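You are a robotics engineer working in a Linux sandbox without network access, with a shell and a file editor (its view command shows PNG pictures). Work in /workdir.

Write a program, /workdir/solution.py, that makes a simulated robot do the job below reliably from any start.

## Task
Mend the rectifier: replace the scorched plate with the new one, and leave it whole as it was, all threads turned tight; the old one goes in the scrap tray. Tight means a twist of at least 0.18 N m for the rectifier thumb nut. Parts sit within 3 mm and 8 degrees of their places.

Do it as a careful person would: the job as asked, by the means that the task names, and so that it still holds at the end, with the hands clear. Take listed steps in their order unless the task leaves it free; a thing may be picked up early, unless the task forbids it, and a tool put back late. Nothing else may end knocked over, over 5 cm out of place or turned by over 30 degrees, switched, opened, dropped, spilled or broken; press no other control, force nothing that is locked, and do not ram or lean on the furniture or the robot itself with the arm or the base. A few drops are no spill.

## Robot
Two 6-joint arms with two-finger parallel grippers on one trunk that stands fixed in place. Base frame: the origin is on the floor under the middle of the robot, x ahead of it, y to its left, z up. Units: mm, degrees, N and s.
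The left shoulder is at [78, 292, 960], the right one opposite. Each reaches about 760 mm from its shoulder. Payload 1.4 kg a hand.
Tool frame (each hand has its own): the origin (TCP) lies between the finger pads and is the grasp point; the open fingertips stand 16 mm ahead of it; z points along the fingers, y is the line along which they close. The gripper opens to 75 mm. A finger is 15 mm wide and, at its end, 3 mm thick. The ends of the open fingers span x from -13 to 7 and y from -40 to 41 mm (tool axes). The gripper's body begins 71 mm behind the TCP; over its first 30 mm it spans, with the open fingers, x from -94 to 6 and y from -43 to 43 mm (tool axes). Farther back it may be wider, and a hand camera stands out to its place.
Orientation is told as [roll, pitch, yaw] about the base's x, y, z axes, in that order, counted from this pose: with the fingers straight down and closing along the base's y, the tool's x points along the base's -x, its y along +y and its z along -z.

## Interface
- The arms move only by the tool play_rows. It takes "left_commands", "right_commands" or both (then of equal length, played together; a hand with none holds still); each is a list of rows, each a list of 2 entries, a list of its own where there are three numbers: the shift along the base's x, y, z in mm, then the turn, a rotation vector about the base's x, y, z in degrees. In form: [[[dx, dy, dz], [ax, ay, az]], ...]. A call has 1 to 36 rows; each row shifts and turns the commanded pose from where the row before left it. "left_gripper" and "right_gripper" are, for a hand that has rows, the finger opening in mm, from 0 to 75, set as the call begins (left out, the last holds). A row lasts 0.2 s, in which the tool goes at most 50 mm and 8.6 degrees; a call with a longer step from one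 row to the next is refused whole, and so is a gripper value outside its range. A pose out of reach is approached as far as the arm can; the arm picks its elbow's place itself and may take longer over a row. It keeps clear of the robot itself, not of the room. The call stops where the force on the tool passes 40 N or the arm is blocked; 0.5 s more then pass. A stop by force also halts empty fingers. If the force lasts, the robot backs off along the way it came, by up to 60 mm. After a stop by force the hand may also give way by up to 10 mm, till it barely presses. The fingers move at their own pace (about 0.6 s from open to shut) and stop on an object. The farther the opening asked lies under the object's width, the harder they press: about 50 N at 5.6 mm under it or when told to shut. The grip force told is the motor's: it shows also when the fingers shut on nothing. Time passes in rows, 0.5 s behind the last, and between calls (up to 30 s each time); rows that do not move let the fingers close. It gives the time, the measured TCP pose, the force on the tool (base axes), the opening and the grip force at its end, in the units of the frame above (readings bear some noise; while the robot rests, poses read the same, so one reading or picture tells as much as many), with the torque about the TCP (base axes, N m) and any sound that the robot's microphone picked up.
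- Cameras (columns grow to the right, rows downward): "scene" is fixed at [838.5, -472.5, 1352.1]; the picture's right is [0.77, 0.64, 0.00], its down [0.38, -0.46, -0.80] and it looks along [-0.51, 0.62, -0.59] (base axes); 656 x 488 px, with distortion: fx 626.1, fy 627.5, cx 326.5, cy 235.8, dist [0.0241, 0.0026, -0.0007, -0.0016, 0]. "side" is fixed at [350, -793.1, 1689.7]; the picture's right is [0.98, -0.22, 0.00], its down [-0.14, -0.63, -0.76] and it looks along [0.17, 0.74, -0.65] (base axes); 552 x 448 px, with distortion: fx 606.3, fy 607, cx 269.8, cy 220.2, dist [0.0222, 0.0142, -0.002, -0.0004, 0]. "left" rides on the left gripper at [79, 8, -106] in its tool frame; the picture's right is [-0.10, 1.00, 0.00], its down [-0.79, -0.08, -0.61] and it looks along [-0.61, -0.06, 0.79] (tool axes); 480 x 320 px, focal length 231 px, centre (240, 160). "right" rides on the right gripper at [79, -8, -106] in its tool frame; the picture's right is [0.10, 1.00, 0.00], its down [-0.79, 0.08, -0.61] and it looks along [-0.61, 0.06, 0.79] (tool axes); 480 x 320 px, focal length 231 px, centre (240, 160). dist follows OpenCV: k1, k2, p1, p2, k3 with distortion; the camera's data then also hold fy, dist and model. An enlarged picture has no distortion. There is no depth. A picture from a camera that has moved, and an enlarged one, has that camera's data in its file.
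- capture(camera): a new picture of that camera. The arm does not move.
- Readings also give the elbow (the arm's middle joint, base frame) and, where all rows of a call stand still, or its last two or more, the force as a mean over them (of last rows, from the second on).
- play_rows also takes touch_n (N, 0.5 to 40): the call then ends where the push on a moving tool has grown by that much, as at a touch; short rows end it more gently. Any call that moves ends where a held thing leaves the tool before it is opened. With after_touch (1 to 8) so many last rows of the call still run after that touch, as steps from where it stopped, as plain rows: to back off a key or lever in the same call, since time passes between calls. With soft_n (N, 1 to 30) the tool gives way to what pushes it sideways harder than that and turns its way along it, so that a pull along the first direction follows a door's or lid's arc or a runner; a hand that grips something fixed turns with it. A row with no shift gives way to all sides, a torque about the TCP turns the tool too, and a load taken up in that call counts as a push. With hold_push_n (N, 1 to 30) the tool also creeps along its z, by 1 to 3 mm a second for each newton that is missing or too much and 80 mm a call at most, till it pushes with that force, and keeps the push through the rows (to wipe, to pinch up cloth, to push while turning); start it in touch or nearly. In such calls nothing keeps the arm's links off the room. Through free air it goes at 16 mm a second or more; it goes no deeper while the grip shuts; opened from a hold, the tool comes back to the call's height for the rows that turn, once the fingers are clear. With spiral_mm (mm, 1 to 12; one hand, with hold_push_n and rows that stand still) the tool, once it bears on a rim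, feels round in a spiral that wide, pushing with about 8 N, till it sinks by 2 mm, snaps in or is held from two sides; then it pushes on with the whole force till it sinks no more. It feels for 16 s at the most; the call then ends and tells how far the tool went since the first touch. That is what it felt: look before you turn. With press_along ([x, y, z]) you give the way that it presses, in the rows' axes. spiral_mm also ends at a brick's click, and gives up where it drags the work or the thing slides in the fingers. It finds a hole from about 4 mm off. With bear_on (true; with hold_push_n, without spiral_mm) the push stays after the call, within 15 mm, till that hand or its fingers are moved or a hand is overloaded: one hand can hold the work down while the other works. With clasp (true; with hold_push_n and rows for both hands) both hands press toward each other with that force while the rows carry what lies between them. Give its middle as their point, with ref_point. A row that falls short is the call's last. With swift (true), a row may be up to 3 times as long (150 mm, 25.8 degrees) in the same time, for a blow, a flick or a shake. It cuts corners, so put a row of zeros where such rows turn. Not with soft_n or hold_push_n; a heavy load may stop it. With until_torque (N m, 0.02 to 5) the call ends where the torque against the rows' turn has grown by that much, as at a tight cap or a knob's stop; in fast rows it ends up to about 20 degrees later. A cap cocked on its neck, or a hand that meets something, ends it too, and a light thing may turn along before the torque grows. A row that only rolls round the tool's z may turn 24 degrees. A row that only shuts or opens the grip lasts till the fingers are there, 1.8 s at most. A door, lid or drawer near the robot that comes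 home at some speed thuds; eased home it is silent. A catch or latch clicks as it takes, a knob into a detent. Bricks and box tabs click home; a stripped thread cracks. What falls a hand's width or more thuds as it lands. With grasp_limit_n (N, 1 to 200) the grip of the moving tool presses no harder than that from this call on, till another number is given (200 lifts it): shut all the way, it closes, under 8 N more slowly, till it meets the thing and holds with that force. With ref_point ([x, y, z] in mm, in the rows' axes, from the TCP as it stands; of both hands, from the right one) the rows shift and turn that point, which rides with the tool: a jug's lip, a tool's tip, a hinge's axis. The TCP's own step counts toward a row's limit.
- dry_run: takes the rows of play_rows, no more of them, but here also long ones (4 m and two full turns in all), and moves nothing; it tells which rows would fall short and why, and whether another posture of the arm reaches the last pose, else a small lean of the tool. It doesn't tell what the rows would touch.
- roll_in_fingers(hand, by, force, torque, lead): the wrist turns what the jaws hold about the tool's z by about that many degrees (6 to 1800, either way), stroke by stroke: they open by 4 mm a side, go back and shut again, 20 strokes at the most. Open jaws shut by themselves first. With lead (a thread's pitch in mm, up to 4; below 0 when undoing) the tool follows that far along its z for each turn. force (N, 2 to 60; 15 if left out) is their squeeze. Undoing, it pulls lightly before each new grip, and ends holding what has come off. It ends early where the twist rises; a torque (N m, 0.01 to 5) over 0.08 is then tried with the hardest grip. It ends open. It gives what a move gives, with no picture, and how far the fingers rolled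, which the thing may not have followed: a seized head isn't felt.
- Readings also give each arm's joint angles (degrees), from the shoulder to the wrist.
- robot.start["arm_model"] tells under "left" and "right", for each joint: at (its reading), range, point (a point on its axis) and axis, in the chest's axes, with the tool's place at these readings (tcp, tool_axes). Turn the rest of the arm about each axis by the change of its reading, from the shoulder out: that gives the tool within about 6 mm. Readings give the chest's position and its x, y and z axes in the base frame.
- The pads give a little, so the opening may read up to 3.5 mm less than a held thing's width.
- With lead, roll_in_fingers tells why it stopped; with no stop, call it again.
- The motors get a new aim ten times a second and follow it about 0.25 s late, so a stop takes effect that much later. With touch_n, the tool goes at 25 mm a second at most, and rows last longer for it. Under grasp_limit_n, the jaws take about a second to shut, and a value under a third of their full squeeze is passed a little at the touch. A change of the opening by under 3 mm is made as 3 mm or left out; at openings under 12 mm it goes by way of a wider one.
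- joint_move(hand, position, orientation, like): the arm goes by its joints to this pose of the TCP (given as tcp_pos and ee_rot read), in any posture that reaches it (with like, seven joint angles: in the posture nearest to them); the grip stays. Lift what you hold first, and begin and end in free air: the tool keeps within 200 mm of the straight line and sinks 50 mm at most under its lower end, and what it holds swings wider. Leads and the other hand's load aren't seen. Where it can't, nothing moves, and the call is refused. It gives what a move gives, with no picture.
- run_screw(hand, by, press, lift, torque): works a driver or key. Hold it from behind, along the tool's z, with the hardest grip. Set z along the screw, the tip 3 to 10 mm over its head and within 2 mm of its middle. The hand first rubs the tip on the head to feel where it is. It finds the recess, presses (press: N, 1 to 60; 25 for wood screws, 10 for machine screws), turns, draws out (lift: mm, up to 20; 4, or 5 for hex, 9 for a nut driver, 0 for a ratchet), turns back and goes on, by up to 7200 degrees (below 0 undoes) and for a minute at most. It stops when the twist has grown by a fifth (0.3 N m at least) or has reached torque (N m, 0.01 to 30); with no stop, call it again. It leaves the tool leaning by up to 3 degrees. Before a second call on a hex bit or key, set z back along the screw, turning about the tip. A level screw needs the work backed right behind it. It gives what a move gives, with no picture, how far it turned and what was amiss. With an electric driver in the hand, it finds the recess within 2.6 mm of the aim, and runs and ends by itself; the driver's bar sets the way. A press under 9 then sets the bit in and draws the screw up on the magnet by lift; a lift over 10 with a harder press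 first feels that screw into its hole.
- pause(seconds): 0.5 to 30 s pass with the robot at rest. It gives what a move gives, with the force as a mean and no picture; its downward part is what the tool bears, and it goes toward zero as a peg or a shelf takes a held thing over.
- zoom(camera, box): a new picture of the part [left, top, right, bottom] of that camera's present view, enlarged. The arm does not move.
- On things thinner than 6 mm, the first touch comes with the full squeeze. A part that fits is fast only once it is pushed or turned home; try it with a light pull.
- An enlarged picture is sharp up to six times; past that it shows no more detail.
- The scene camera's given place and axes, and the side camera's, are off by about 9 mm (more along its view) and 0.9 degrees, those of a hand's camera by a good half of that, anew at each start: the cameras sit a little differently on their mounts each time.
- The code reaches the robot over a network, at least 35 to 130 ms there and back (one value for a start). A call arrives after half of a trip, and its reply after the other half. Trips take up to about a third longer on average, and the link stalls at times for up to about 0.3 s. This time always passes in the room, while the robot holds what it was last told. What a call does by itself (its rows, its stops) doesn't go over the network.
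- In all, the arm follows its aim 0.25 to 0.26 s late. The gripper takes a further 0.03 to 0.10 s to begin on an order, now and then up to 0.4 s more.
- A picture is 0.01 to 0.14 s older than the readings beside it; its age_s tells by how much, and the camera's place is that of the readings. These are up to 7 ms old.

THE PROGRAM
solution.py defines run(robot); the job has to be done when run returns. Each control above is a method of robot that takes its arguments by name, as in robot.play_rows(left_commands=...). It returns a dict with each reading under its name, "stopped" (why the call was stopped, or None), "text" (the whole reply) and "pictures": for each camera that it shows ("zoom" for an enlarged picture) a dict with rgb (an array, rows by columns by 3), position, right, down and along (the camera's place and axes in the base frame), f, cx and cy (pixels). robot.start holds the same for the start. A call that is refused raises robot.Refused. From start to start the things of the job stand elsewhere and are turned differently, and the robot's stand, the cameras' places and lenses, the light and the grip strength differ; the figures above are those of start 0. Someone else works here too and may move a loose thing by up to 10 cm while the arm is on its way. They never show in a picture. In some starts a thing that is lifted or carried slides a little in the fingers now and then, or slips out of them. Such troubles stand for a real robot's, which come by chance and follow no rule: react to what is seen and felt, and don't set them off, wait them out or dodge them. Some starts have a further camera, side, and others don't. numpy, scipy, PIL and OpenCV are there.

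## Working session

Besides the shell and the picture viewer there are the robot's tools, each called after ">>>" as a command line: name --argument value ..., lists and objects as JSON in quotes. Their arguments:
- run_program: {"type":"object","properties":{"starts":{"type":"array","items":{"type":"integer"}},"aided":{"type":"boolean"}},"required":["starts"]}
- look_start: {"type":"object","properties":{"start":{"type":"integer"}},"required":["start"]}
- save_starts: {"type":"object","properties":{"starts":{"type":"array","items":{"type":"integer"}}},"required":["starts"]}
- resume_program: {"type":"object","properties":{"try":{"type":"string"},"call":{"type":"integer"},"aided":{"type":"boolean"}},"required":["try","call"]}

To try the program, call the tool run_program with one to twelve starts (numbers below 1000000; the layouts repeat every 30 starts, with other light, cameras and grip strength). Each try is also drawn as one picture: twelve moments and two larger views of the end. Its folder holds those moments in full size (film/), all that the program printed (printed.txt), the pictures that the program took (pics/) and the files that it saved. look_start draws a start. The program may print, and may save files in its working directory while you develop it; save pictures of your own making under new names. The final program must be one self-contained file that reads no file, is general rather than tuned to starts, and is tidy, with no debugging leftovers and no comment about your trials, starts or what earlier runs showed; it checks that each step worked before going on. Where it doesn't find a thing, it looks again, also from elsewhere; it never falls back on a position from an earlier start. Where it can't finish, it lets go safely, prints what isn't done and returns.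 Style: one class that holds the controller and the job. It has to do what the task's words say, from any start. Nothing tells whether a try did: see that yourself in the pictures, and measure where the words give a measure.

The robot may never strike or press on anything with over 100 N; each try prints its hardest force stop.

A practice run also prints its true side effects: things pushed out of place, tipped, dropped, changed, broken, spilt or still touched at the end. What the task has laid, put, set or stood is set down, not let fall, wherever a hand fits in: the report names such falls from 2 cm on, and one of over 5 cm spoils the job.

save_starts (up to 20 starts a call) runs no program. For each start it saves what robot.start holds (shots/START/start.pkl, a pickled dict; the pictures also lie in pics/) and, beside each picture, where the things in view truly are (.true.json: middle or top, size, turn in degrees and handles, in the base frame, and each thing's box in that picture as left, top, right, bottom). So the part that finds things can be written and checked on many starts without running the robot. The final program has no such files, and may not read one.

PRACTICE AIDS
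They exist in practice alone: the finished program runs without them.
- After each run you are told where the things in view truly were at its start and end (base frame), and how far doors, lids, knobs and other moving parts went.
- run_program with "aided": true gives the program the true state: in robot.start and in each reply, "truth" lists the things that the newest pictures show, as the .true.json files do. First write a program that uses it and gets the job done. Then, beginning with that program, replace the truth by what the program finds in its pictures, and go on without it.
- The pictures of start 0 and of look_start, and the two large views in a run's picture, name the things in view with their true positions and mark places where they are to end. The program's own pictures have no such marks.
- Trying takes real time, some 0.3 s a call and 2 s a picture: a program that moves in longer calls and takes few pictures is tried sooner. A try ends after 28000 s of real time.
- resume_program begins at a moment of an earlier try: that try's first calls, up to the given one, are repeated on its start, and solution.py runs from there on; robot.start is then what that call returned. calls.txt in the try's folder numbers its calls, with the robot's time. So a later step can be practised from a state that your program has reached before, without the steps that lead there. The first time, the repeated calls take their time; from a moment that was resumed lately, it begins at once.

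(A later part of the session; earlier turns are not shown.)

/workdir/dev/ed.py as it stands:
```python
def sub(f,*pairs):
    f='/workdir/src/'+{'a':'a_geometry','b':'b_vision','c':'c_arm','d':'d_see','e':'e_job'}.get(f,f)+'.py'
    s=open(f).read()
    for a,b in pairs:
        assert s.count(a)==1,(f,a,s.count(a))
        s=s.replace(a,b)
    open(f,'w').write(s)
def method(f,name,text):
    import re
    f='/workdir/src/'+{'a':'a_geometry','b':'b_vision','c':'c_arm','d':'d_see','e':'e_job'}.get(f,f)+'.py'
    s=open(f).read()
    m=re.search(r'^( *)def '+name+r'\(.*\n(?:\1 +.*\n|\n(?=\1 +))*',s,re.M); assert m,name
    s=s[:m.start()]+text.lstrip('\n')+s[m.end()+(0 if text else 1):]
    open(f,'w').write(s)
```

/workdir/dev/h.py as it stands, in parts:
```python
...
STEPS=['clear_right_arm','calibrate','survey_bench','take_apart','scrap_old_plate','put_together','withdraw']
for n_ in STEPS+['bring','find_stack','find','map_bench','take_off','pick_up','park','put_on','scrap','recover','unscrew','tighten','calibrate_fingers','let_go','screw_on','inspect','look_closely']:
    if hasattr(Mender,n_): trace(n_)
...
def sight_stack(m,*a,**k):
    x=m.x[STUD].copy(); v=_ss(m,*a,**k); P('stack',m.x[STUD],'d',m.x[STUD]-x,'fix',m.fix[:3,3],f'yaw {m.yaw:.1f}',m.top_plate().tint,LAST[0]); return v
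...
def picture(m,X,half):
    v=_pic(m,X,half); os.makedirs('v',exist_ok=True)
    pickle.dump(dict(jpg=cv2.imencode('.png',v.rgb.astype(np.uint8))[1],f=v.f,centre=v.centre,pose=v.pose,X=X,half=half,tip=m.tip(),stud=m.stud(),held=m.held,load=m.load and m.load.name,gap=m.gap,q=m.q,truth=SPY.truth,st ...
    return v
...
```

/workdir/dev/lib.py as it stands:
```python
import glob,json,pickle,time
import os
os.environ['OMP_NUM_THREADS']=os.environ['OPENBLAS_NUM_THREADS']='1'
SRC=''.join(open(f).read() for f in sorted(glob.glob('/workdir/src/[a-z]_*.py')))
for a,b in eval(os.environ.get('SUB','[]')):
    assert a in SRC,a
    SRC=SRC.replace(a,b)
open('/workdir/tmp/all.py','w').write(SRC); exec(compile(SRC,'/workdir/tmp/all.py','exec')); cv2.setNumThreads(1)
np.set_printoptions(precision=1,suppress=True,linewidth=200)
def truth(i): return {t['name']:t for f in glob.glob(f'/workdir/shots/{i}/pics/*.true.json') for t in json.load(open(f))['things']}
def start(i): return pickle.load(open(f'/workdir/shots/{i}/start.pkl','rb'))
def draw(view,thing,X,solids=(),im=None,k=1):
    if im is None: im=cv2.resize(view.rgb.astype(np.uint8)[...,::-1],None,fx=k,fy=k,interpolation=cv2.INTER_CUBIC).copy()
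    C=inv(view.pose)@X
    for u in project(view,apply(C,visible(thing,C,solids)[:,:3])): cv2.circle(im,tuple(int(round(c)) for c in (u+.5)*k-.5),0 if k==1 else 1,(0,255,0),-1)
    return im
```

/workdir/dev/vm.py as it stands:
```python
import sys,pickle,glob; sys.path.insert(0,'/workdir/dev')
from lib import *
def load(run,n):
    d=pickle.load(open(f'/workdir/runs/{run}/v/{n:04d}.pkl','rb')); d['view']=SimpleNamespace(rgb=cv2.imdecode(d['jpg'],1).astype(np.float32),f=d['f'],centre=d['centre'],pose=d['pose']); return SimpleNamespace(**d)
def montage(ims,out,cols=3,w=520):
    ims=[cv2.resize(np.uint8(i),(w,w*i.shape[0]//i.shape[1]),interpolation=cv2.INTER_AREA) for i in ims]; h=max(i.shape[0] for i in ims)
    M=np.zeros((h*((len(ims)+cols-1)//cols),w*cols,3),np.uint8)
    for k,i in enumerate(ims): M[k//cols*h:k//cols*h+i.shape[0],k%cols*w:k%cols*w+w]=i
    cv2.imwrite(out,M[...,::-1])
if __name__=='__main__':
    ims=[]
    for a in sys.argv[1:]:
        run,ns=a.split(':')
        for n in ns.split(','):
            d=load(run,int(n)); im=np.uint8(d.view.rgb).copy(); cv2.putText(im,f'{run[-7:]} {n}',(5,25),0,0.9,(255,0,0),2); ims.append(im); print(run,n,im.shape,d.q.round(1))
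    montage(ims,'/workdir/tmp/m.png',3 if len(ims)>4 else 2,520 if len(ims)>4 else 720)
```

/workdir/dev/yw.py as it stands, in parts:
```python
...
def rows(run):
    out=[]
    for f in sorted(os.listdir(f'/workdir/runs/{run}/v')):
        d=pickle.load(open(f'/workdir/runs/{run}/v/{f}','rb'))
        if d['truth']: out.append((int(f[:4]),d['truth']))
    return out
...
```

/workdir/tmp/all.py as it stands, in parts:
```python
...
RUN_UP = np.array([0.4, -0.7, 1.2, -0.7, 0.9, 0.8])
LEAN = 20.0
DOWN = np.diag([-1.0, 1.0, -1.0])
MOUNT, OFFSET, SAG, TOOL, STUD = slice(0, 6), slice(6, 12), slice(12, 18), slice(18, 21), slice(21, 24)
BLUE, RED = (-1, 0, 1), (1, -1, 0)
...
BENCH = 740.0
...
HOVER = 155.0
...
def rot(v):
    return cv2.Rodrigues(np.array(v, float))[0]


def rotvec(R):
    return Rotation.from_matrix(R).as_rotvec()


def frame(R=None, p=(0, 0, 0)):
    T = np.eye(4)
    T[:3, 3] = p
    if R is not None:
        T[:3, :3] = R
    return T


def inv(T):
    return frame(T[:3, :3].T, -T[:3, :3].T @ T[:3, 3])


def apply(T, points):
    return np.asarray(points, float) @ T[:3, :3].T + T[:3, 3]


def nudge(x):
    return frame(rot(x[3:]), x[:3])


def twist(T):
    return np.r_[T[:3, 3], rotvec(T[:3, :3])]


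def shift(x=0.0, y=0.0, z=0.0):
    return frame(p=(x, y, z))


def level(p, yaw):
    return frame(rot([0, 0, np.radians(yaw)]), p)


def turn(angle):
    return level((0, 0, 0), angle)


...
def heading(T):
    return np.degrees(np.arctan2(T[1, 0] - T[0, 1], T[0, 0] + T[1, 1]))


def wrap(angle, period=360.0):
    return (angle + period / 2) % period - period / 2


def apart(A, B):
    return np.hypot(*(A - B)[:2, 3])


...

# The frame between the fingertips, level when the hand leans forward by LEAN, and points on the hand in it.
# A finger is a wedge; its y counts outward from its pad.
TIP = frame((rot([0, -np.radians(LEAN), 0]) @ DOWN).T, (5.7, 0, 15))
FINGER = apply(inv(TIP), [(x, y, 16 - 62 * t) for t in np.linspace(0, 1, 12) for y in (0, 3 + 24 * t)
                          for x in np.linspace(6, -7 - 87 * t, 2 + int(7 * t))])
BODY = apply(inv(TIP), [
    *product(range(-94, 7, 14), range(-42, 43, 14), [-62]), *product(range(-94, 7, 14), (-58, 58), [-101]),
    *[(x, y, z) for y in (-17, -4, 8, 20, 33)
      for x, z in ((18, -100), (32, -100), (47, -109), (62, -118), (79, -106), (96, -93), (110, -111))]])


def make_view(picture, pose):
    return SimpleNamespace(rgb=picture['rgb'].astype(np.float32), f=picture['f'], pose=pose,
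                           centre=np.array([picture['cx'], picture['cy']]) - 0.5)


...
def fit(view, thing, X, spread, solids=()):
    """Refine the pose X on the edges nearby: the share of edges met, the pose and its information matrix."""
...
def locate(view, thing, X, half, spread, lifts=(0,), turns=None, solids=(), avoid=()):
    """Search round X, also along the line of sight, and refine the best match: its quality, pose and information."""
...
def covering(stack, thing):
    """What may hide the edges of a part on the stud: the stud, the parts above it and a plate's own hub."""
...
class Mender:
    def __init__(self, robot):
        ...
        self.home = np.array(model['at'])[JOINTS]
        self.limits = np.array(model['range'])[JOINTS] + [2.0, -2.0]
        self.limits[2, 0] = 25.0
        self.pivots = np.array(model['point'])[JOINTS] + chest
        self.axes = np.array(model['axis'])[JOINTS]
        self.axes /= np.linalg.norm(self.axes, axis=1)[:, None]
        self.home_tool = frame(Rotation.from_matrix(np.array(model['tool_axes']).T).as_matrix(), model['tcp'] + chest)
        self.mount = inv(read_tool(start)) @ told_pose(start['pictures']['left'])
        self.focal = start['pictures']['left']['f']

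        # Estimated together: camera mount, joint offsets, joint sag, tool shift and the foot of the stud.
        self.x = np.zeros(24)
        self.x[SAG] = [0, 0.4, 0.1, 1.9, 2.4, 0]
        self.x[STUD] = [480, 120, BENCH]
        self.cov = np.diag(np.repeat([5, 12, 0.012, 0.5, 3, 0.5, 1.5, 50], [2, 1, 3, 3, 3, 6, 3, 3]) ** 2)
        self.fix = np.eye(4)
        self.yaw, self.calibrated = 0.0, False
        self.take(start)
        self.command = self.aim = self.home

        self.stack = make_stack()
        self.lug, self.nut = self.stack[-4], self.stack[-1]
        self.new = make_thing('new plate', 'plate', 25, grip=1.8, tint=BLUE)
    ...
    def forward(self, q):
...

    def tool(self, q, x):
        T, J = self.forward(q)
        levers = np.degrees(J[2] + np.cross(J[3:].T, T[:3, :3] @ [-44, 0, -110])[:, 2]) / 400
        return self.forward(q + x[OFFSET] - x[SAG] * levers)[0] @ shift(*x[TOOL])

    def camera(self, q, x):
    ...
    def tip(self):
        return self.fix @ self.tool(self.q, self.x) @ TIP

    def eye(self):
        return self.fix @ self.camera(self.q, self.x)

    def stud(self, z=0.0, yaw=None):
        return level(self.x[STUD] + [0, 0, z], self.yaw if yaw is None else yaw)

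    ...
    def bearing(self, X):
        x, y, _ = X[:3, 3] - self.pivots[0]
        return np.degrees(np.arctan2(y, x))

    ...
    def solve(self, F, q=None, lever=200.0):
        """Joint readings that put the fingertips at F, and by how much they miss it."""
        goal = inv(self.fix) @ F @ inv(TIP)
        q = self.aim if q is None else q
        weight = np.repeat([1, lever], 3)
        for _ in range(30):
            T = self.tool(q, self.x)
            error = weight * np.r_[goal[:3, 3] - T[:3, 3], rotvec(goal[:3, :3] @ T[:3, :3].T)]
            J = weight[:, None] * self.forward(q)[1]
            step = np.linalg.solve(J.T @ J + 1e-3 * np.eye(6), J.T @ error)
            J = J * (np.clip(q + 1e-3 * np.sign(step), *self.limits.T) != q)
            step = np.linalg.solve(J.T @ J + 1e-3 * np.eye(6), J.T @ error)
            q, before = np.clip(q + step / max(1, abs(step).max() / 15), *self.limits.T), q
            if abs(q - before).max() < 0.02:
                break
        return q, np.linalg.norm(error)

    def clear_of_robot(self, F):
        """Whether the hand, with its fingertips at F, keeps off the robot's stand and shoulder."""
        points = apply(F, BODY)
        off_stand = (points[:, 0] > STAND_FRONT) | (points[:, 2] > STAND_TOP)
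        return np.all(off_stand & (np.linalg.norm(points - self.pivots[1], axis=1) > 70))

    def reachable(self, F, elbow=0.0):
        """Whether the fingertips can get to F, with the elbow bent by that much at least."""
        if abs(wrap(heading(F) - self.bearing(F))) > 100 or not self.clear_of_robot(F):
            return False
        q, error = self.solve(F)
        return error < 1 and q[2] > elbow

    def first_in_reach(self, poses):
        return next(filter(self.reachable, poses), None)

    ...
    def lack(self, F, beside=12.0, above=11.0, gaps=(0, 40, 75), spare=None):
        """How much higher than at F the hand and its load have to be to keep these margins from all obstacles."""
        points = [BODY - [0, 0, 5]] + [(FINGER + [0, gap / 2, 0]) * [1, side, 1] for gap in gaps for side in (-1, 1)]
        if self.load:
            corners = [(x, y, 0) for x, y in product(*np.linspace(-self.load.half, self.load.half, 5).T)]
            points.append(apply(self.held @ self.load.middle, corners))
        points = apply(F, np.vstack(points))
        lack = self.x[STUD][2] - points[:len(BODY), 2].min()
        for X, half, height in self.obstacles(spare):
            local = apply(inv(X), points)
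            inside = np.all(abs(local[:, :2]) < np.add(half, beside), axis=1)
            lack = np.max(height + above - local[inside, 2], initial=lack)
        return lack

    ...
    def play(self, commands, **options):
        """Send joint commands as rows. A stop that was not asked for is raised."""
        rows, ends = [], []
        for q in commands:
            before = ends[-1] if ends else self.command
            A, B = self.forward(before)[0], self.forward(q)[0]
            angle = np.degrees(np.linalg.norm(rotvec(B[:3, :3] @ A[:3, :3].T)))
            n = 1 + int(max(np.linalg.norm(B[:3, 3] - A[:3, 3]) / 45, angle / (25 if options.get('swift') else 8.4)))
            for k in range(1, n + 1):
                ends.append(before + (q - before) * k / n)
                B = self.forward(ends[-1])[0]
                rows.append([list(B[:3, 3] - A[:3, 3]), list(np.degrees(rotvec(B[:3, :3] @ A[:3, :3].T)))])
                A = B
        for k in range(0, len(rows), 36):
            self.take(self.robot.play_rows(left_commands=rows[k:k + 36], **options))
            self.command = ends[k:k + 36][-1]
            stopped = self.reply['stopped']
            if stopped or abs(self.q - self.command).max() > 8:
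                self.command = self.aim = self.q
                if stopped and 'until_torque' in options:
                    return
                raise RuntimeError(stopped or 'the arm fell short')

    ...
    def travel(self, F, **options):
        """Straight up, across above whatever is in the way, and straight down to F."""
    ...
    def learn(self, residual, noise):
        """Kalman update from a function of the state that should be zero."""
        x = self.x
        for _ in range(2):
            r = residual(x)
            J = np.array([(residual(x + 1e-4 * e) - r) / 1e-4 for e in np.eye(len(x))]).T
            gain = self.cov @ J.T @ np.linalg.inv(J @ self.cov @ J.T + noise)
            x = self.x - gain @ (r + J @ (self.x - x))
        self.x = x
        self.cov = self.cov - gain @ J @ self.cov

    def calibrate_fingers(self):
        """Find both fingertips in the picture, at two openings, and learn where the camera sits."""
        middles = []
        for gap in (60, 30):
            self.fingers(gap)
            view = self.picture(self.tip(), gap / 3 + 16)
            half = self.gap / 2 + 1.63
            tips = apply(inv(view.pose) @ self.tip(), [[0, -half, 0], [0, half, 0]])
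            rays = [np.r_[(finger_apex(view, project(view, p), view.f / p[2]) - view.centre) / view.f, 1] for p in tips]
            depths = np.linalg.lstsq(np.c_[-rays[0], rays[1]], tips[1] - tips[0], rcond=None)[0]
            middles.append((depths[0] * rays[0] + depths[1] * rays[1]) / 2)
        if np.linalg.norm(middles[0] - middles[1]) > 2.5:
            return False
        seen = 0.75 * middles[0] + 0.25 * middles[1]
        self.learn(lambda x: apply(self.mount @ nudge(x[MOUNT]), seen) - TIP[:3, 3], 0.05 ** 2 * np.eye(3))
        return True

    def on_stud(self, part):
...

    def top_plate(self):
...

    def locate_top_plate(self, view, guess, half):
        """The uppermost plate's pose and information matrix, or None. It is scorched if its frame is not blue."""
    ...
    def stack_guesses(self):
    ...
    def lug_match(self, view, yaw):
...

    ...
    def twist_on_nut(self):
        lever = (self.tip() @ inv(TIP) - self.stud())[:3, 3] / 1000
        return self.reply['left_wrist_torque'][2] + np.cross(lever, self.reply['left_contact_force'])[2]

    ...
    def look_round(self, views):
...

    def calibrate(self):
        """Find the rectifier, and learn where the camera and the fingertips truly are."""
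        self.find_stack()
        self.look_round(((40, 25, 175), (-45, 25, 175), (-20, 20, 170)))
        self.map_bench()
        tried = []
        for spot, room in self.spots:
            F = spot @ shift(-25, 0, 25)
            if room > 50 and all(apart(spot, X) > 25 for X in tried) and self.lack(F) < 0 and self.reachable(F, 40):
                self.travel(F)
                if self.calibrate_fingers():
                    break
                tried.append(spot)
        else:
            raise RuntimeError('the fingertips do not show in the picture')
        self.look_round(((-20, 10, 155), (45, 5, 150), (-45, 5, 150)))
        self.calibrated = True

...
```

```bash
cd /workdir; cat > tmp/mf.py <<'E'
import sys,glob,os; sys.path.insert(0,'/workdir/dev')
from lib import *
np.set_printoptions(precision=2)
# blocks: mount6, off6, sag6, tool3, epos3, erot3, stack4, new4
B=dict(mount=slice(0,6),off=slice(6,12),sag=slice(12,18),tool=slice(18,21),ep=slice(21,24),er=slice(24,27),stack=slice(27,31),new=slice(31,35),k=slice(35,36))
def make(m,cfg):
    def tool(q,x):
        T,J=m.forward(q)
        levers=np.degrees(J[2]+np.cross(J[3:].T,T[:3,:3]@[-44,0,-110])[:,2])/400
        fr=dict(base=np.eye(3),arm=rot(m.axes[0]*np.radians(q[0]-m.home[0])),tool=T[:3,:3])
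        b=x[B['off']]; sag=-x[B['sag']]*levers
        e=np.r_[fr[cfg.get('pf','base')]@x[B['ep']],fr[cfg.get('rf','base')]@np.radians(x[B['er']])]
        if 'cancel' in cfg: e[:3]-=(cfg['cancel']+x[35])*(J@(b+sag*cfg.get('cs',1)))[:3]
        return m.forward(q+b+sag+np.linalg.solve(J,e))[0]@shift(*x[B['tool']])
    return tool
def fit_(i,cfg,train=None):
    s=start(i)
    class R: start=s
    m=Mender(R); D=pickle.load(open(f'/workdir/tmp/cal_{i}.pkl','rb')); tool=make(m,cfg); m.mount=D[0]['mount']
    x0=np.zeros(36); x0[B['sag']]=cfg.get('sag0',0)
    sd=np.full(36,1e-4); sd[:6]=[5,5,12,.012,.012,.012]; sd[27:35]=[.3,.3,.3,.2]*2
    for k in ('off','sag','tool','ep','er','k'):
        if k in cfg: sd[B[k]]=cfg[k]
    def res(x,d):
        o=x[B[d['tag']]]; X=shift(*o[:3])@d['X']@turn(o[3])
        return twist(inv(d['seen'])@inv(tool(d['q'],x)@m.mount@nudge(x[:6]))@X)
    for d in D: d['W']=np.linalg.cholesky(np.linalg.inv(np.linalg.inv(d['H'])+np.diag([.5,.5,.5,.003,.003,.003])**2)).T
    S=[d for d in D if train is None or d['tag']==train]
    x=x0.copy(); act=np.where(sd>1e-3)[0]
    for _ in range(4):
        f=lambda x:np.concatenate([d['W']@res(x,d) for d in S]+[((x-x0)/sd)[act]])
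        r=f(x); J=np.array([(f(x+1e-3*sd[k]*np.eye(36)[k])-r)/1e-3 for k in act]).T
        x[act]-=sd[act]*np.linalg.lstsq(J,r,rcond=None)[0]
    r=f(x); ev=r@r+np.linalg.slogdet(J.T@J)[1]
    E={t:np.array([res(x,d) for d in D if d['tag']==t]) for t in('stack','new')}
    return x,ev,E
L=(4,7,10,13,15,20,22,24,28)
S0=[0,.4,.1,1.9,2.4,0]
cfgs=dict(
 old=dict(off=[.5,.5,.5,3,3,3],sag=.5,sag0=S0,tool=1.5),
 oldwide=dict(off=5,sag=.5,sag0=S0,tool=5),
 base=dict(ep=8,er=3,sag=.5,sag0=S0),
 base_nosag=dict(ep=8,er=3),
 arm=dict(ep=8,er=3,pf='arm',rf='arm',sag=.5,sag0=S0),
 toolf=dict(ep=8,er=3,pf='tool',rf='tool',sag=.5,sag0=S0),
 cancel=dict(off=3,ep=8,cancel=1,sag=.5,sag0=S0),
 cancel_k=dict(off=3,ep=8,cancel=1,k=.3,cs=0,sag=.5,sag0=S0),
 both=dict(off=[.5,.5,.5,2,2,2],ep=8,er=3,sag=.5,sag0=S0,tool=1.5),
)
if __name__=='__main__':
  for name in sys.argv[1:]:
    out=[fit_(i,cfgs[name]) for i in L]
    print(f'{name:10s}','evid',np.array([o[1] for o in out]).round(),'rms',np.sqrt(np.mean(np.vstack([o[2]['stack'] for o in out])[:,:3]**2,0)),np.sqrt(np.mean(np.vstack([o[2]['new'] for o in out])[:,:3]**2,0)),flush=True)
E
time (python tmp/mf.py old oldwide base base_nosag arm > tmp/o1.txt & python tmp/mf.py toolf cancel cancel_k both > tmp/o2.txt; wait); cat tmp/o1.txt tmp/o2.txt
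```

```text
old        evid [ 354.  745.  477. 1282.  201.  391. 1908.  234.  220.] rms [0.94 0.91 0.94] [0.92 1.1  0.7 ]
oldwide    evid [ 342.  662.  436.  866.  211.  324. 1437.  249.  231.] rms [0.94 0.93 0.77] [0.97 1.16 0.65]
base       evid [ 406.  666.  613. 1131.  205.  508. 1425.  227.  236.] rms [1.02 1.02 0.85] [0.77 1.01 1.04]
base_nosag evid [ 556. 1254.  993. 2930.  197.  751. 2926.  276.  296.] rms [1.41 1.53 1.55] [1.16 1.64 1.35]
arm        evid [ 372.  430.  490.  902.  219.  369. 1019.  241.  223.] rms [0.77 0.91 0.97] [0.8  0.95 1.16]
toolf      evid [1821. 4146. 3351. 3083.  335. 1436. 4757.  259.  345.] rms [1.96 1.82 1.83] [1.69 2.08 1.72]
cancel     evid [ 353.  554.  570. 1481.  193.  392. 1426.  239.  230.] rms [0.89 1.08 1.41] [0.81 1.27 1.35]
cancel_k   evid [ 220.  227.  213.  253.  327.  212.  239. 3096. 2089.] rms [1.87 0.89 2.42] [1.23 0.83 1.33]
both       evid [224. 228. 214. 220. 209. 207. 221. 210. 209.] rms [0.52 0.62 0.49] [0.44 0.54 0.29]
real	1m57.337s
user	3m37.621s
sys	0m0.347s
```

```bash
cd /workdir; cat > tmp/mf2.py <<'E'
import sys; sys.path.insert(0,'/workdir/tmp')
from mf import *
np.set_printoptions(precision=1)
cfgs.update(
 pos=dict(off=[1.5,1.5,1.5,3,3,3],ep=15,sag=.5,sag0=S0),
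 pos_arm=dict(off=[1.5,1.5,1.5,3,3,3],ep=15,pf='arm',sag=.5,sag0=S0),
 half=dict(off=[1.5,1.5,1.5,3,3,3],ep=10,cancel=.5,cs=0,sag=.5,sag0=S0),
)
for name in sys.argv[1:]:
    print(name)
    for i in L:
        x,ev,E=fit_(i,cfgs[name]); print(i,round(ev),'mount',x[:3],np.degrees(x[3:6]),*[f'{k} {x[B[k]]}' for k in('off','sag','tool','ep','er','k') if k in cfgs[name]],flush=True)
E
python tmp/mf2.py both pos > tmp/o1.txt & python tmp/mf2.py pos_arm half > tmp/o2.txt; wait; cat tmp/o1.txt tmp/o2.txt
```

```text
both
4 224 mount [1.7 2.2 6.5] [-0.3 -0.5  0.1] off [ 0.7 -0.6  0.3  1.6  2.3 -3.9] sag [ 0.   0.3  0.2  1.7  2.5 -0. ] tool [-0.2  0.1 -0. ] ep [ 7.6 -4.9 -0.2] er [ 0.3 -0.1 -0. ]
7 228 mount [-2.3 -2.4 -1.2] [-0.6 -0.3  0.2] off [ 0.4  0.1  0.1  3.3  3.  -2.3] sag [ 0.   0.   0.3  2.1  2.1 -0. ] tool [ 0.2 -0.2  0.1] ep [15.2 -7.3  3.2] er [ 0.1 -0.1 -0.3]
10 214 mount [-3.3 -3.4 -3.3] [-0.3 -0.1 -0. ] off [ 0.8 -0.6  0.3  2.6  3.2  0.7] sag [ 0.   0.4  0.3  1.8  2.4 -0. ] tool [ 0.3 -0.3  0.1] ep [12.8 -3.7  0.7] er [ 0.  -0.1  0.1]
13 220 mount [ 0.8 -1.9  7.4] [-0.1  0.3  0.3] off [ 0.4 -0.5  0.5 -6.9 -0.2 -0.8] sag [0.  0.7 0.1 1.8 2.4 0. ] tool [0.1 0.1 0.2] ep [-25.7   1.9   8. ] er [ 0.4 -0.1  0. ]
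15 209 mount [-0.4  4.3 13.9] [-0.1 -0.2  0.2] off [-0.1 -0.4 -0.   0.1  0.4 -2.1] sag [-0.   0.4 -0.1  1.5  2.5 -0. ] tool [-0.4 -0.1 -0.1] ep [-0.8 -3.5  0. ] er [ 0.2 -0.5 -0.5]
20 207 mount [-2.9 -2.   4.8] [-0.3  0.6  0.2] off [-0.3 -0.8  0.2 -2.2 -2.   2.9] sag [-0.   0.7 -0.   1.9  2.3  0. ] tool [ 0.1 -0.2  0.2] ep [-8.7  5.1  3. ] er [ 0.1 -0.4  0.2]
22 221 mount [-1.9 -1.1  5.6] [ 0.4 -0.1 -0.1] off [ 0.9 -0.5  0.1 -6.9  1.3  0.8] sag [-0.   0.5  0.1  1.7  2.5 -0. ] tool [ 0.  -0.2  0.1] ep [-27.8   3.3   7.1] er [ 0.7 -0.1 -0.6]
24 210 mount [ 4.4  5.8 -6.6] [-0.1 -0.   0.1] off [-0.  -0.8  0.5  0.4 -0.2 -2.7] sag [ 0.   0.7 -0.1  2.   2.4  0. ] tool [-0.4  0.4 -0.4] ep [ 4.  -1.5  1.6] er [ 0.5 -0.4 -0.3]
28 209 mount [-0.4  1.  -4.2] [-0.1 -0.2 -0.2] off [ 0.2 -0.5 -0.1  1.  -0.6  0.4] sag [ 0.   0.4  0.1  2.2  2.2 -0. ] tool [-0.  -0.  -0.1] ep [4.9 3.3 0.5] er [ 0.2 -0.  -0. ]
pos
4 213 mount [1.3 2.8 6.1] [-0.3 -0.4 -0. ] off [ 0.8 -1.1  0.6  1.6  2.6 -4.2] sag [ 0.   0.6 -0.   1.6  2.5  0. ] ep [ 8.8 -5.2 -1.3]
7 218 mount [-2.8 -2.7 -1.2] [-0.6 -0.3  0.1] off [ 0.5  0.   0.2  3.3  3.  -2.6] sag [ 0.   0.1  0.3  2.1  2.1 -0. ] ep [15.5 -7.   3.2]
10 202 mount [-3.6 -3.4 -3.8] [-0.2 -0.1  0. ] off [ 0.9 -1.1  0.7  2.5  3.2  0.9] sag [ 0.   0.7  0.1  1.8  2.4 -0. ] ep [14.  -3.7 -0.1]
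13 204 mount [ 0.6 -2.2  7.2] [-0.2  0.5  0.4] off [ 0.5 -1.1  0.8 -6.9  0.1 -0.8] sag [-0.   0.9 -0.1  1.7  2.4 -0. ] ep [-24.7   1.7   7.4]
15 207 mount [-0.8  4.3 14.2] [-0.2 -0.2  0.1] off [-0.  -1.1  0.4 -0.2  0.6 -2.7] sag [-0.   0.7 -0.2  1.5  2.5 -0. ] ep [-0.7 -4.  -1.1]
20 198 mount [-2.7 -2.8  5. ] [-0.4  0.6  0.4] off [-0.4 -1.5  0.6 -2.5 -1.9  3.2] sag [ 0.   1.  -0.2  1.9  2.3  0. ] ep [-8.4  4.5  2.5]
22 203 mount [-2.3 -1.1  5.4] [ 0.4 -0.2 -0. ] off [ 1.2 -1.   0.3 -7.   1.9  0.4] sag [ 0.   0.9  0.1  1.7  2.5 -0. ] ep [-26.8   3.8   6.4]
24 208 mount [ 4.3  6.8 -7.4] [-0.2  0.1  0.1] off [ 0.1 -1.4  1.   0.3  0.3 -3.2] sag [-0.   1.1 -0.4  1.9  2.4 -0. ] ep [ 4.6 -2.9  0.5]
28 205 mount [-0.4  1.3 -4.5] [-0.1 -0.2 -0.1] off [ 0.2 -0.7  0.1  1.1 -0.5  0.4] sag [ 0.   0.6  0.   2.2  2.2 -0. ] ep [ 5.5  3.1 -0.2]
pos_arm
4 248 mount [1.  1.  9.5] [-0.3 -0.4 -0.1] off [ 0.6 -1.3  0.8  1.4  2.5 -4.4] sag [ 0.   0.6  0.3  2.4  2.2 -0. ] ep [ 8.1 -5.5  2.3]
7 338 mount [-3.9 -7.5  6.1] [-0.6 -0.4  0.1] off [ 0.1 -0.4  0.7  2.7  3.  -3. ] sag [ 0.   0.1  0.8  3.2  1.7 -0. ] ep [15.2 -8.6 12.3]
10 263 mount [-3.4 -5.3  0.8] [-0.2 -0.1  0. ] off [ 0.4 -1.2  0.6  2.3  3.2  0.6] sag [ 0.   0.6  0.5  2.7  2.  -0. ] ep [11.3 -5.7  4.1]
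13 504 mount [ 1.   2.1 -2.1] [-0.   0.6  0.4] off [ 1.7 -1.1  1.3 -6.4  0.1 -0. ] sag [-0.   1.  -1.4 -0.2  3.1 -0. ] ep [-19.1   8.8  -3. ]
15 214 mount [-1.3  3.8 14.6] [-0.2 -0.2  0.1] off [ 0.3 -0.9  0.6 -0.4  0.6 -2.5] sag [ 0.   0.6 -0.3  1.4  2.5 -0. ] ep [-0.6 -1.1  0.7]
20 239 mount [-1.9  0.3  0.5] [-0.4  0.7  0.4] off [-0.2 -1.2  0.1 -2.  -2.   3.3] sag [-0.   1.  -0.4  1.1  2.6  0. ] ep [-8.2  4.1 -4.3]
22 529 mount [-1.4  7.5 -6.3] [0.5 0.1 0.1] off [ 2.6 -1.1  0.5 -6.6  1.9  1.3] sag [ 0.   0.9 -0.7  0.1  3.2 -0. ] ep [-19.5  13.4  -8.6]
24 220 mount [ 4.1  5.6 -5.1] [-0.2 -0.   0. ] off [-0.3 -1.   0.6  0.2  0.3 -3.4] sag [-0.   0.9  0.1  2.3  2.2  0. ] ep [ 3.2 -2.9  3. ]
28 219 mount [ 0.2  0.7 -3.1] [-0.1 -0.2 -0.2] off [-0.2 -0.9  0.   1.1 -0.5  0.1] sag [ 0.   0.7  0.1  2.4  2.2 -0. ] ep [4.2 0.6 0.5]
half
4 217 mount [2.6 1.8 6.9] [-0.3 -0.3 -0.1] off [ 1.1 -2.3  1.3  2.1  2.7 -4. ] sag [-0.   0.5  0.2  1.7  2.5  0. ] ep [ 7.6 -2.6 -0.6]
7 229 mount [-2.5 -4.9  1.1] [-0.6 -0.3 -0.1] off [ 0.5 -1.6  1.8  2.9  3.1 -2.8] sag [ 0.   0.2  0.6  2.2  2.2 -0. ] ep [12.2 -3.8  5.2]
10 222 mount [-4.4 -4.1 -2.6] [-0.2 -0.   0. ] off [ 1.3 -3.1  1.8  3.1  3.4  1.2] sag [-0.   0.7  0.4  1.9  2.4  0. ] ep [13.2  0.4  0.1]
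13 309 mount [ 0.5 -0.7  4.8] [-0.1  0.7  0.3] off [ 1.2  3.1 -1.2 -8.   0.1 -0.5] sag [ 0.  -0.1 -0.6  1.7  2.4 -0. ] ep [-18.7   2.    8.3]
15 205 mount [ 0.   4.3 14.1] [-0.2 -0.2  0. ] off [ 0.  -1.2  0.3  0.1  0.6 -2.7] sag [-0.   0.4 -0.2  1.5  2.5 -0. ] ep [-0.3 -2.7  0. ]
20 233 mount [-3.7 -1.8  3.9] [-0.4  0.6  0.4] off [-0.4 -0.2 -0.7 -2.  -2.   3.2] sag [ 0.   0.5 -0.2  2.   2.2  0. ] ep [-6.3  2.5  2.4]
22 332 mount [-4.3 -0.3  3.5] [ 0.4  0.5 -0.7] off [ 2.1  4.1 -1.7 -8.6  2.   0.1] sag [ 0.  -0.4 -0.2  1.4  2.8 -0. ] ep [-19.3   4.9  12.1]
24 204 mount [ 5.4  6.4 -7.2] [-0.2  0.1  0. ] off [ 0.1 -2.3  1.6  0.6  0.3 -3.2] sag [ 0.   0.9 -0.2  1.9  2.4 -0. ] ep [ 4.2 -2.6  1. ]
28 201 mount [-0.4  1.1 -4.2] [-0.1 -0.1 -0.1] off [ 0.3 -1.4  0.2  1.7 -0.5  0.5] sag [-0.   0.6  0.   2.2  2.3 -0. ] ep [ 4.3  2.1 -0. ]
```

```bash
cd /workdir; cat > tmp/mf3.py <<'E'
import sys; sys.path.insert(0,'/workdir/tmp')
from mf import *
np.set_printoptions(precision=1)
cfg=dict(off=[1.5,1.5,1.5,3,3,3],ep=15,sag=.3,sag0=[0,.7,0,1.9,2.4,0])
for i in map(int,sys.argv[1:]):
    x,ev,E=fit_(i,cfg); s=start(i)
    class R: start=s
    m=Mender(R); b=x[B['off']]; x1=x.copy(); x1[B['ep']]=0; tool=make(m,cfg)
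    c=truth(i)['rectifier thumb nut']['centre']
    out=[]
    for name,q in (('home',m.home),('std',np.array([15,10,90,80,90,15.]))):
        T,J=m.forward(q); out+=[name,(tool(q,x1)-T)[:3,3]+x[B['ep']],(J[:3,3:]@b[3:])+x[B['ep']]]
    print(i,round(ev),'off',b,'sag',x[B['sag']],'ep',x[B['ep']],*out,flush=True)
E
python tmp/mf3.py 4 7 10 13 15 > tmp/o1.txt & python tmp/mf3.py 20 22 24 28 > tmp/o2.txt; wait; cat tmp/o1.txt tmp/o2.txt; cat tmp/t.py
```

```text
4 212 off [ 0.8 -1.2  0.7  1.6  2.6 -4.2] sag [ 0.   0.6 -0.1  1.8  2.4  0. ] ep [ 9.  -5.3 -1.4] home [0.6 4.  0.6] [ 4.5  7.  -0.7] std [0.5 4.1 0.5] [ 4.3  6.9 -0.7]
7 220 off [ 0.5 -0.4  0.5  3.3  3.1 -2.6] sag [-0.   0.3  0.1  2.   2.3 -0. ] ep [16.2 -7.   2.3] home [1.3 3.8 4.1] [3.7 5.6 4.6] std [2.5 5.4 3.7] [5.2 7.2 4.1]
10 200 off [ 0.9 -1.1  0.7  2.5  3.2  0.9] sag [-0.   0.7 -0.   1.8  2.4 -0. ] ep [14.1 -3.7 -0.3] home [3.9 6.8 0.9] [8.8 8.8 0.4] std [2.  4.4 1.5] [6.2 7.4 1. ]
13 202 off [ 0.5 -1.   0.8 -6.9  0.1 -0.8] sag [ 0.   0.9 -0.1  1.8  2.4 -0. ] ep [-24.9   1.7   7.5] home [ 0.3 -4.1  2.1] [ 3.6 -2.2  1.7] std [-0.4 -6.6  2.6] [ 3.2 -4.8  2.4]
15 206 off [-0.1 -1.1  0.3 -0.2  0.6 -2.7] sag [ 0.   0.7 -0.2  1.7  2.4 -0. ] ep [-0.8 -4.1 -1. ] home [-1.  -0.1  0.6] [ 0.  -0.4 -1.2] std [-0.7 -0.   0.8] [ 0.3 -0.6 -1.3]
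20 196 off [-0.4 -1.4  0.6 -2.5 -1.9  3.2] sag [ 0.   1.  -0.1  1.9  2.4  0. ] ep [-8.6  4.5  2.7] home [-0.7 -2.5  2.2] [ 1.5 -4.3  0.9] std [-1.6 -3.6  2.6] [ 0.1 -6.1  1.2]
22 201 off [ 1.2 -1.1  0.4 -7.   1.9  0.4] sag [ 0.   0.9  0.   1.8  2.4 -0. ] ep [-26.8   3.8   6.4] home [0.7 0.5 2.8] [2.8 5.7 0.4] std [-0.3 -4.6  3.1] [2.9 1.2 0.8]
24 206 off [ 0.1 -1.3  0.9  0.3  0.3 -3.2] sag [-0.   1.  -0.2  1.9  2.4 -0. ] ep [ 4.3 -2.8  0.9] home [0.2 0.5 0.8] [3.4 0.5 1.1] std [0.4 1.2 0.7] [3.5 0.7 1. ]
28 204 off [ 0.2 -0.8  0.2  1.1 -0.5  0.4] sag [ 0.   0.6 -0.   2.   2.3 -0. ] ep [ 5.9  3.  -0.5] home [-0.1  1.6  1.4] [1.  2.4 0.5] std [-0.1  1.7  1.4] [1.  2.5 0.5]
import sys; sys.path.insert(0,'/workdir/dev')
from lib import *
def fake(i,dx=0):
    m=Mender(SimpleNamespace(start=start(i),Refused=KeyError)); T=truth(i); c=T["scorched plate"]["centre"]; m.x[STUD]=[c[0],c[1],740]; m.yaw=-45.
    m.tray.place=level([*T['scrap']['top'][:2],740],T['scrap']['yaw']); m.new.place=level([*T['new plate']['centre'][:2],756],-45); m.x[STUD][0]+=dx; m.tray.place[0,3]+=dx; m.new.place[0,3]+=dx; m.rest=shift(z=-16)@m.new.place; m.rows=0; m.minj4=99; m.nv=0
    def play(cs,**k):
        m.q=m.command=cs[-1]; m.rows+=len(cs); m.minj4=min(m.minj4,min(c[2] for c in cs))
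        if 'left_gripper' in k: m.gap=k['left_gripper']
    m.play=play; m.picture=lambda X,h: None; m.sight_stack=lambda *a: None; m.see_on_stud=lambda *a: None
    m.see_on_bench=lambda *a,**k: True; m.see_load=lambda: 0; m.holding=lambda: m.load is not None
    return m
def bb(view,X):
    g=np.arange(-280,281,2.); grid=np.stack(np.meshgrid(g,g),-1); bare=grid[...,1]>-185; m.nv+=1
    for Y,h in ((m.rest,(40,36)),(m.tray.place,(65,60)),(m.stud(),(60,46))):
        P=apply(inv(Y)@X,np.dstack([grid,0*g[:,None]+0*g])); bare&=~((abs(P[...,0])<h[0])&(abs(P[...,1])<h[1]))
    return grid,bare
import lib; lib.bare_bench=bb
if __name__=='__main__':
  for i in eval(sys.argv[1]):
    m=fake(i,float(sys.argv[2]) if len(sys.argv)>2 else 0); t0=time.time(); out=f'{i:2d} '
    try:
        m.travel(m.stud(155)); m.map_bench(); m.plan_parking(); out+=f'v{m.nv} n{len(m.spots)} '
        X=next(s for s,r in m.spots if r>50 and m.lack(s@shift(-25,0,25))<0 and m.reachable(s@shift(-25,0,25),40)); out+=str((inv(m.stud())@X)[:2,3].round().astype(int))+' | '; parked=[]
        for _ in range(6):
            p=m.stack.pop(); m.load=p; m.held=inv(p.grip); m.travel(m.stud(150)@turn(p.approach)@p.grip); m.park(p); out+=str((inv(m.stud())@p.place@p.middle)[:2,3].round().astype(int)); parked.append(p)
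        p=m.stack.pop(); m.load=p; m.held=inv(p.grip); m.travel(m.stud(150)@p.grip); m.minj4=99
        F=m.pose_in_tray(); out+=' tray tilt %.0f z %.0f'%(np.degrees(np.arccos(F[2,2])),F[2,3]-744); m.scrap(p); out+=' j4 %.0f |'%m.minj4
        for p in [m.new]+parked[::-1]:
            X,g,gap=m.way_to_grip(p); out+=' %d%s'%(round(heading(X)+45),'' if np.allclose(g,p.grip) and gap==p.opening else '!'); p.place=None
        a=m.nut_arc(); out+=' arc %.0f'%(a[1]-a[0]); m.withdraw()
    except RuntimeError as e: out+=' !! '+str(e)
    print(out,'%.0fs'%(time.time()-t0),flush=True)
```

```bash
cd /workdir; cat > tmp/pe2.py <<'E'
import sys,glob,os; sys.path.insert(0,'/workdir/dev')
from vm import *
s=start(22)
class R: start=s
m=Mender(R); P=level((438,311,756),-45); pl=m.new
for d in pickle.load(open(f'/workdir/runs/036_start22/probe.pkl','rb')):
    if not d['tag'].startswith('back'): continue
    view=make_view(dict(rgb=cv2.imdecode(d['png'],1),f=d['f'],cx=d['cx'],cy=d['cy']),d['pose'])
    for name,P,pl,sol in (('new',level((438,311,756),-45),m.new,()),('top',level((548,209,828),-45),m.top_plate(),covering(m.stack,m.top_plate()))):
        q,X,H=locate(view,pl,P@shift(60,60,60) if name=='new' else P,200,(20,20,.2),np.linspace(-60,90,16),solids=sol)
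        q2,X2,H=fit(view,pl,X,(20,20,20,.2,.2,.1),sol)
        seen=inv(view.pose)@X2@turn(-90*round((heading(X2)+45)/90)); C=P@inv(seen)
        Tread=m.forward(d['q'])[0]; Ttrue=C@inv(inv(Tread)@d['pose']); qt=d['q']+[0,-5,10,-5,0,0]
        for _ in range(30):
            T,J=m.forward(qt); e=np.r_[Ttrue[:3,3]-T[:3,3],rotvec(Ttrue[:3,:3]@T[:3,:3].T)]; qt=qt+np.clip(np.linalg.solve(J,e),-5,5)
        print(d['tag'],d['reply']['clock'],name,f'{q:.2f}',(Ttrue-Tread)[:3,3],qt-d['q'])
    if d['tag']=='back+2': break
E
python tmp/pe2.py; grep -n "" runs/036_start22/calls.txt | sed -n 50,62p
```

```text
back 106.5 new 0.95 [-104.5   12.7  -91.1] [  2.1 -12.7  36.3 -18.3   2.2   1. ]
back 106.5 top 0.95 [  5.6 -89.3 -19. ] [ 11.9  13.1 -16.2   9.1   5.9  10.1]
back+0.5 107.8 new 0.94 [-102.4   12.1 -102.4] [  2.1  -5.5  29.1 -11.2   2.2   1. ]
back+0.5 107.8 top 0.94 [  7.6 -89.9 -30.4] [ 11.4  21.8 -28.9  20.1   4.6  10.1]
back+1 109.6 new 0.62 [-58.6   3.2 -58.7] [ 2.  -5.  18.9 -7.9  2.   0.9]
back+1 109.6 top 0.81 [-60.4  10.2 -55.3] [-0.1 -5.7 19.  -7.  -1.1 -2.3]
back+2 112.3 new 0.59 [-108.7   93.   -59.9] [-14.9 -26.2  45.7 -24.7  -7.  -13.5]
back+2 112.3 top 0.93 [ 1.3 -9.2 12.1] [ 1.9 -4.6  5.2 -6.5  2.1  0.7]
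50:50 97.3 s pause
51:51 97.4 s zoom
52:52 104.1 s pause
53:53 104.2 s zoom
54:54 106.5 s play_rows
55:55 106.7 s zoom
56:56 107.8 s pause
57:57 107.9 s zoom
58:58 109.6 s pause
59:59 109.7 s zoom
60:60 112.3 s pause
61:61 112.5 s zoom
62:62 117.1 s pause
```

```bash
cd /workdir; cat dev/ed.py; cat > tmp/e1.py <<'E'
import sys; sys.path.insert(0,'/workdir/dev')
from ed import *
sub('a',
("LEAN = 20.0\n",""),
("MOUNT, OFFSET, SAG, TOOL, STUD","MOUNT, OFFSET, SAG, SHIFT, STUD"),
("""# The frame between the fingertips, level when the hand leans forward by LEAN, and points on the hand in it.
# A finger is a wedge; its y counts outward from its pad.
TIP = frame((rot([0, -np.radians(LEAN), 0]) @ DOWN).T, (5.7, 0, 15))
FINGER = apply(inv(TIP), [(x, y, 16 - 62 * t) for t in np.linspace(0, 1, 12) for y in (0, 3 + 24 * t)
                          for x in np.linspace(6, -7 - 87 * t, 2 + int(7 * t))])
BODY = apply(inv(TIP), [
    *product(range(-94, 7, 14), range(-42, 43, 14), [-62]), *product(range(-94, 7, 14), (-58, 58), [-101]),
    *[(x, y, z) for y in (-17, -4, 8, 20, 33)
      for x, z in ((18, -100), (32, -100), (47, -109), (62, -118), (79, -106), (96, -93), (110, -111))]])
""","""# Points on the hand, in the tool frame. A finger is a wedge; its y counts outward from its pad.
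APEX = (5.7, 0, 15)
FINGER = [(x, y, 16 - 62 * t) for t in np.linspace(0, 1, 12) for y in (0, 3 + 24 * t)
          for x in np.linspace(6, -7 - 87 * t, 2 + int(7 * t))]
BODY = [*product(range(-94, 7, 14), range(-42, 43, 14), [-62]), *product(range(-94, 7, 14), (-58, 58), [-101]),
        *[(x, y, z) for y in (-17, -4, 8, 20, 33)
          for x, z in ((18, -100), (32, -100), (47, -109), (62, -118), (79, -106), (96, -93), (110, -111))]]
"""),
("DOWN = np.diag","LEANS = (20, 23, 26, 29, 32, 35)\nDOWN = np.diag"))
sub('c',
("""        self.focal = start['pictures']['left']['f']
""","""        self.focal = start['pictures']['left']['f']
        self.home_jacobian = self.forward(self.home)[1]
        self.set_lean(LEANS[0])
"""),
("""        self.x[SAG] = [0, 0.4, 0.1, 1.9, 2.4, 0]
""","""        self.x[OFFSET] = [0.3, -1.0, 0.5, 0, 0, 0]
        self.x[SAG] = [0, 0.7, 0, 1.9, 2.4, 0]
"""),
("[5, 12, 0.012, 0.5, 3, 0.5, 1.5, 50]","[5, 12, 0.012, 0.5, 3.5, 0.3, 4, 50]"),
("""    def tool(self, q, x):
        T, J = self.forward(q)
        levers = np.degrees(J[2] + np.cross(J[3:].T, T[:3, :3] @ [-44, 0, -110])[:, 2]) / 400
        return self.forward(q + x[OFFSET] - x[SAG] * levers)[0] @ shift(*x[TOOL])
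""","""    def warp(self, J, x):
        \"\"\"The joint errors that shift the tool alike in all postures; they grow fast as the elbow straightens.\"\"\"
        return np.linalg.solve(J, np.r_[x[SHIFT] - self.home_jacobian[:3] @ x[OFFSET], 0, 0, 0])

    def tool(self, q, x):
        T, J = self.forward(q)
        levers = np.degrees(J[2] + np.cross(J[3:].T, T[:3, :3] @ [-44, 0, -110])[:, 2]) / 400
        return self.forward(q + x[OFFSET] - x[SAG] * levers + self.warp(J, x))[0]

    def limit_elbow(self):
        \"\"\"Keep the elbow out of the range where its reading no longer tells where the hand is.\"\"\"
        for self.limits[2, 0] in range(25, 60):
            J = self.forward(np.array([self.q[0], 72 - self.limits[2, 0] / 2, self.limits[2, 0], 60, 90, 0]))[1]
            if abs(self.warp(J, self.x)).max() < 14:
                return

    def set_lean(self, lean):
        \"\"\"Set up the frame between the fingertips, which is level when the hand leans forward by this angle.\"\"\"
        self.tips = frame((rot([0, -np.radians(lean), 0]) @ DOWN).T, APEX)
        self.finger, self.body = apply(inv(self.tips), FINGER), apply(inv(self.tips), BODY)

    def choose_lean(self):
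        \"\"\"Lean the hand no more than it takes to work over the stud with some reach to spare.\"\"\"
        poses = [self.stud(HOVER)] + [self.stud(135, self.bearing(self.stud()) + angle) for angle in (-40, 40)]
        for lean in LEANS:
            self.set_lean(lean)
            if all(self.reachable(F, self.limits[2, 0] + 5) for F in poses):
                return
"""),
("self.tool(self.q, self.x) @ TIP","self.tool(self.q, self.x) @ self.tips"),
("inv(self.fix) @ F @ inv(TIP)","inv(self.fix) @ F @ inv(self.tips)"),
("points = apply(F, BODY)","points = apply(F, self.body)"),
("""        points = [BODY - [0, 0, 5]] + [(FINGER + [0, gap / 2, 0]) * [1, side, 1] for gap in gaps for side in (-1, 1)]
""","""        points = [self.body - [0, 0, 5]]
        points += [(self.finger + [0, gap / 2, 0]) * [1, side, 1] for gap in gaps for side in (-1, 1)]
"""),
("""            A, B = self.forward(before)[0], self.forward(q)[0]
            angle = np.degrees(np.linalg.norm(rotvec(B[:3, :3] @ A[:3, :3].T)))
            n = 1 + int(max(np.linalg.norm(B[:3, 3] - A[:3, 3]) / 45, angle / (25 if options.get('swift') else 8.4)))
""","""            (A, JA), (B, JB) = self.forward(before), self.forward(q)
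            angle = np.degrees(np.linalg.norm(rotvec(B[:3, :3] @ A[:3, :3].T)))
            n = 1 + int(max(np.linalg.norm(B[:3, 3] - A[:3, 3]) / 45, angle / (25 if options.get('swift') else 8.4),
                            abs(self.warp(JB, self.x) - self.warp(JA, self.x)).max()))
"""),
('''"""Send joint commands as rows. A stop that was not asked for is raised."""''',
 '''"""Send joint commands as rows, slowly enough for the warp to keep up. An unasked stop is raised."""'''))
sub('d',
("""        self.cov = self.cov - gain @ J @ self.cov
""","""        self.cov = self.cov - gain @ J @ self.cov
        self.limit_elbow()
"""),
("seen) - TIP[:3, 3]","seen) - APEX"))
method('d','find_stack','''    def spot_top_plate(self, guess):
        """Look round a guess from well above, and once more if the top plate shows only far off the middle."""
        foot = self.top_plate().foot
        for _ in range(2):
            guess = level(np.r_[guess[:2, 3], BENCH + foot], self.bearing(guess))
            vantage = self.first_in_reach(guess @ shift(-back, 0, 200 - foot) for back in (70, 100, 130, 160))
            if vantage is None:
                return None
            self.travel(vantage)
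            found = self.locate_top_plate(self.picture(guess, 90), guess, 80)
            if not found or abs(found[0] - guess)[2, 3] > 50:
                return None
            if apart(found[0], guess) < 45:
                break
            guess = found[0]
        return found[0]

    def find_stack(self):
        """Try likely places till the top plate shows at its height; the red lug tells the stack's front."""
        for guess in self.stack_guesses():
            X, before = self.spot_top_plate(guess), (self.x.copy(), self.cov.copy(), self.yaw)
            if X is None:
                continue
            self.x[STUD] = X[:3, 3] - [0, 0, self.top_plate().foot]
            self.cov[STUD, STUD] += 50 ** 2 * np.eye(3)
            self.yaw += wrap(heading(X) - self.yaw, 90)
            with suppress(RuntimeError):
                view = self.sight_stack(12)
                if abs(self.x[STUD][2] - BENCH) < 20:
                    break
            self.x, self.cov, self.yaw = before
            self.fix = np.eye(4)
        else:
            raise RuntimeError('the rectifier was not found')
        if self.on_stud(self.lug):
            self.yaw += max((0, 90, 180, -90), key=lambda angle: self.lug_match(view, self.yaw + angle))
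        if self.load is None:
            self.choose_lean()
''')
sub('e',("self.tip() @ inv(TIP)","self.tip() @ inv(self.tips)"),
("""        self.look_round(((-20, 10, 155), (45, 5, 150), (-45, 5, 150)))
""","""        self.choose_lean()
        self.look_round(((-20, 10, 155), (45, 5, 150), (-45, 5, 150)))
"""))
E
python tmp/e1.py; sed -i 's/@TIP/@m.tips/g' dev/h.py; grep -n 'TIP\b' src/* dev/h.py | grep -v STUD_TIP; awk 'length>120' src/*
```

```text
def sub(f,*pairs):
    f='/workdir/src/'+{'a':'a_geometry','b':'b_vision','c':'c_arm','d':'d_see','e':'e_job'}.get(f,f)+'.py'
    s=open(f).read()
    for a,b in pairs:
        assert s.count(a)==1,(f,a,s.count(a))
        s=s.replace(a,b)
    open(f,'w').write(s)
def method(f,name,text):
    import re
    f='/workdir/src/'+{'a':'a_geometry','b':'b_vision','c':'c_arm','d':'d_see','e':'e_job'}.get(f,f)+'.py'
    s=open(f).read()
    m=re.search(r'^( *)def '+name+r'\(.*\n(?:\1 +.*\n|\n(?=\1 +))*',s,re.M); assert m,name
    s=s[:m.start()]+text.lstrip('\n')+s[m.end()+(0 if text else 1):]
    open(f,'w').write(s)
```

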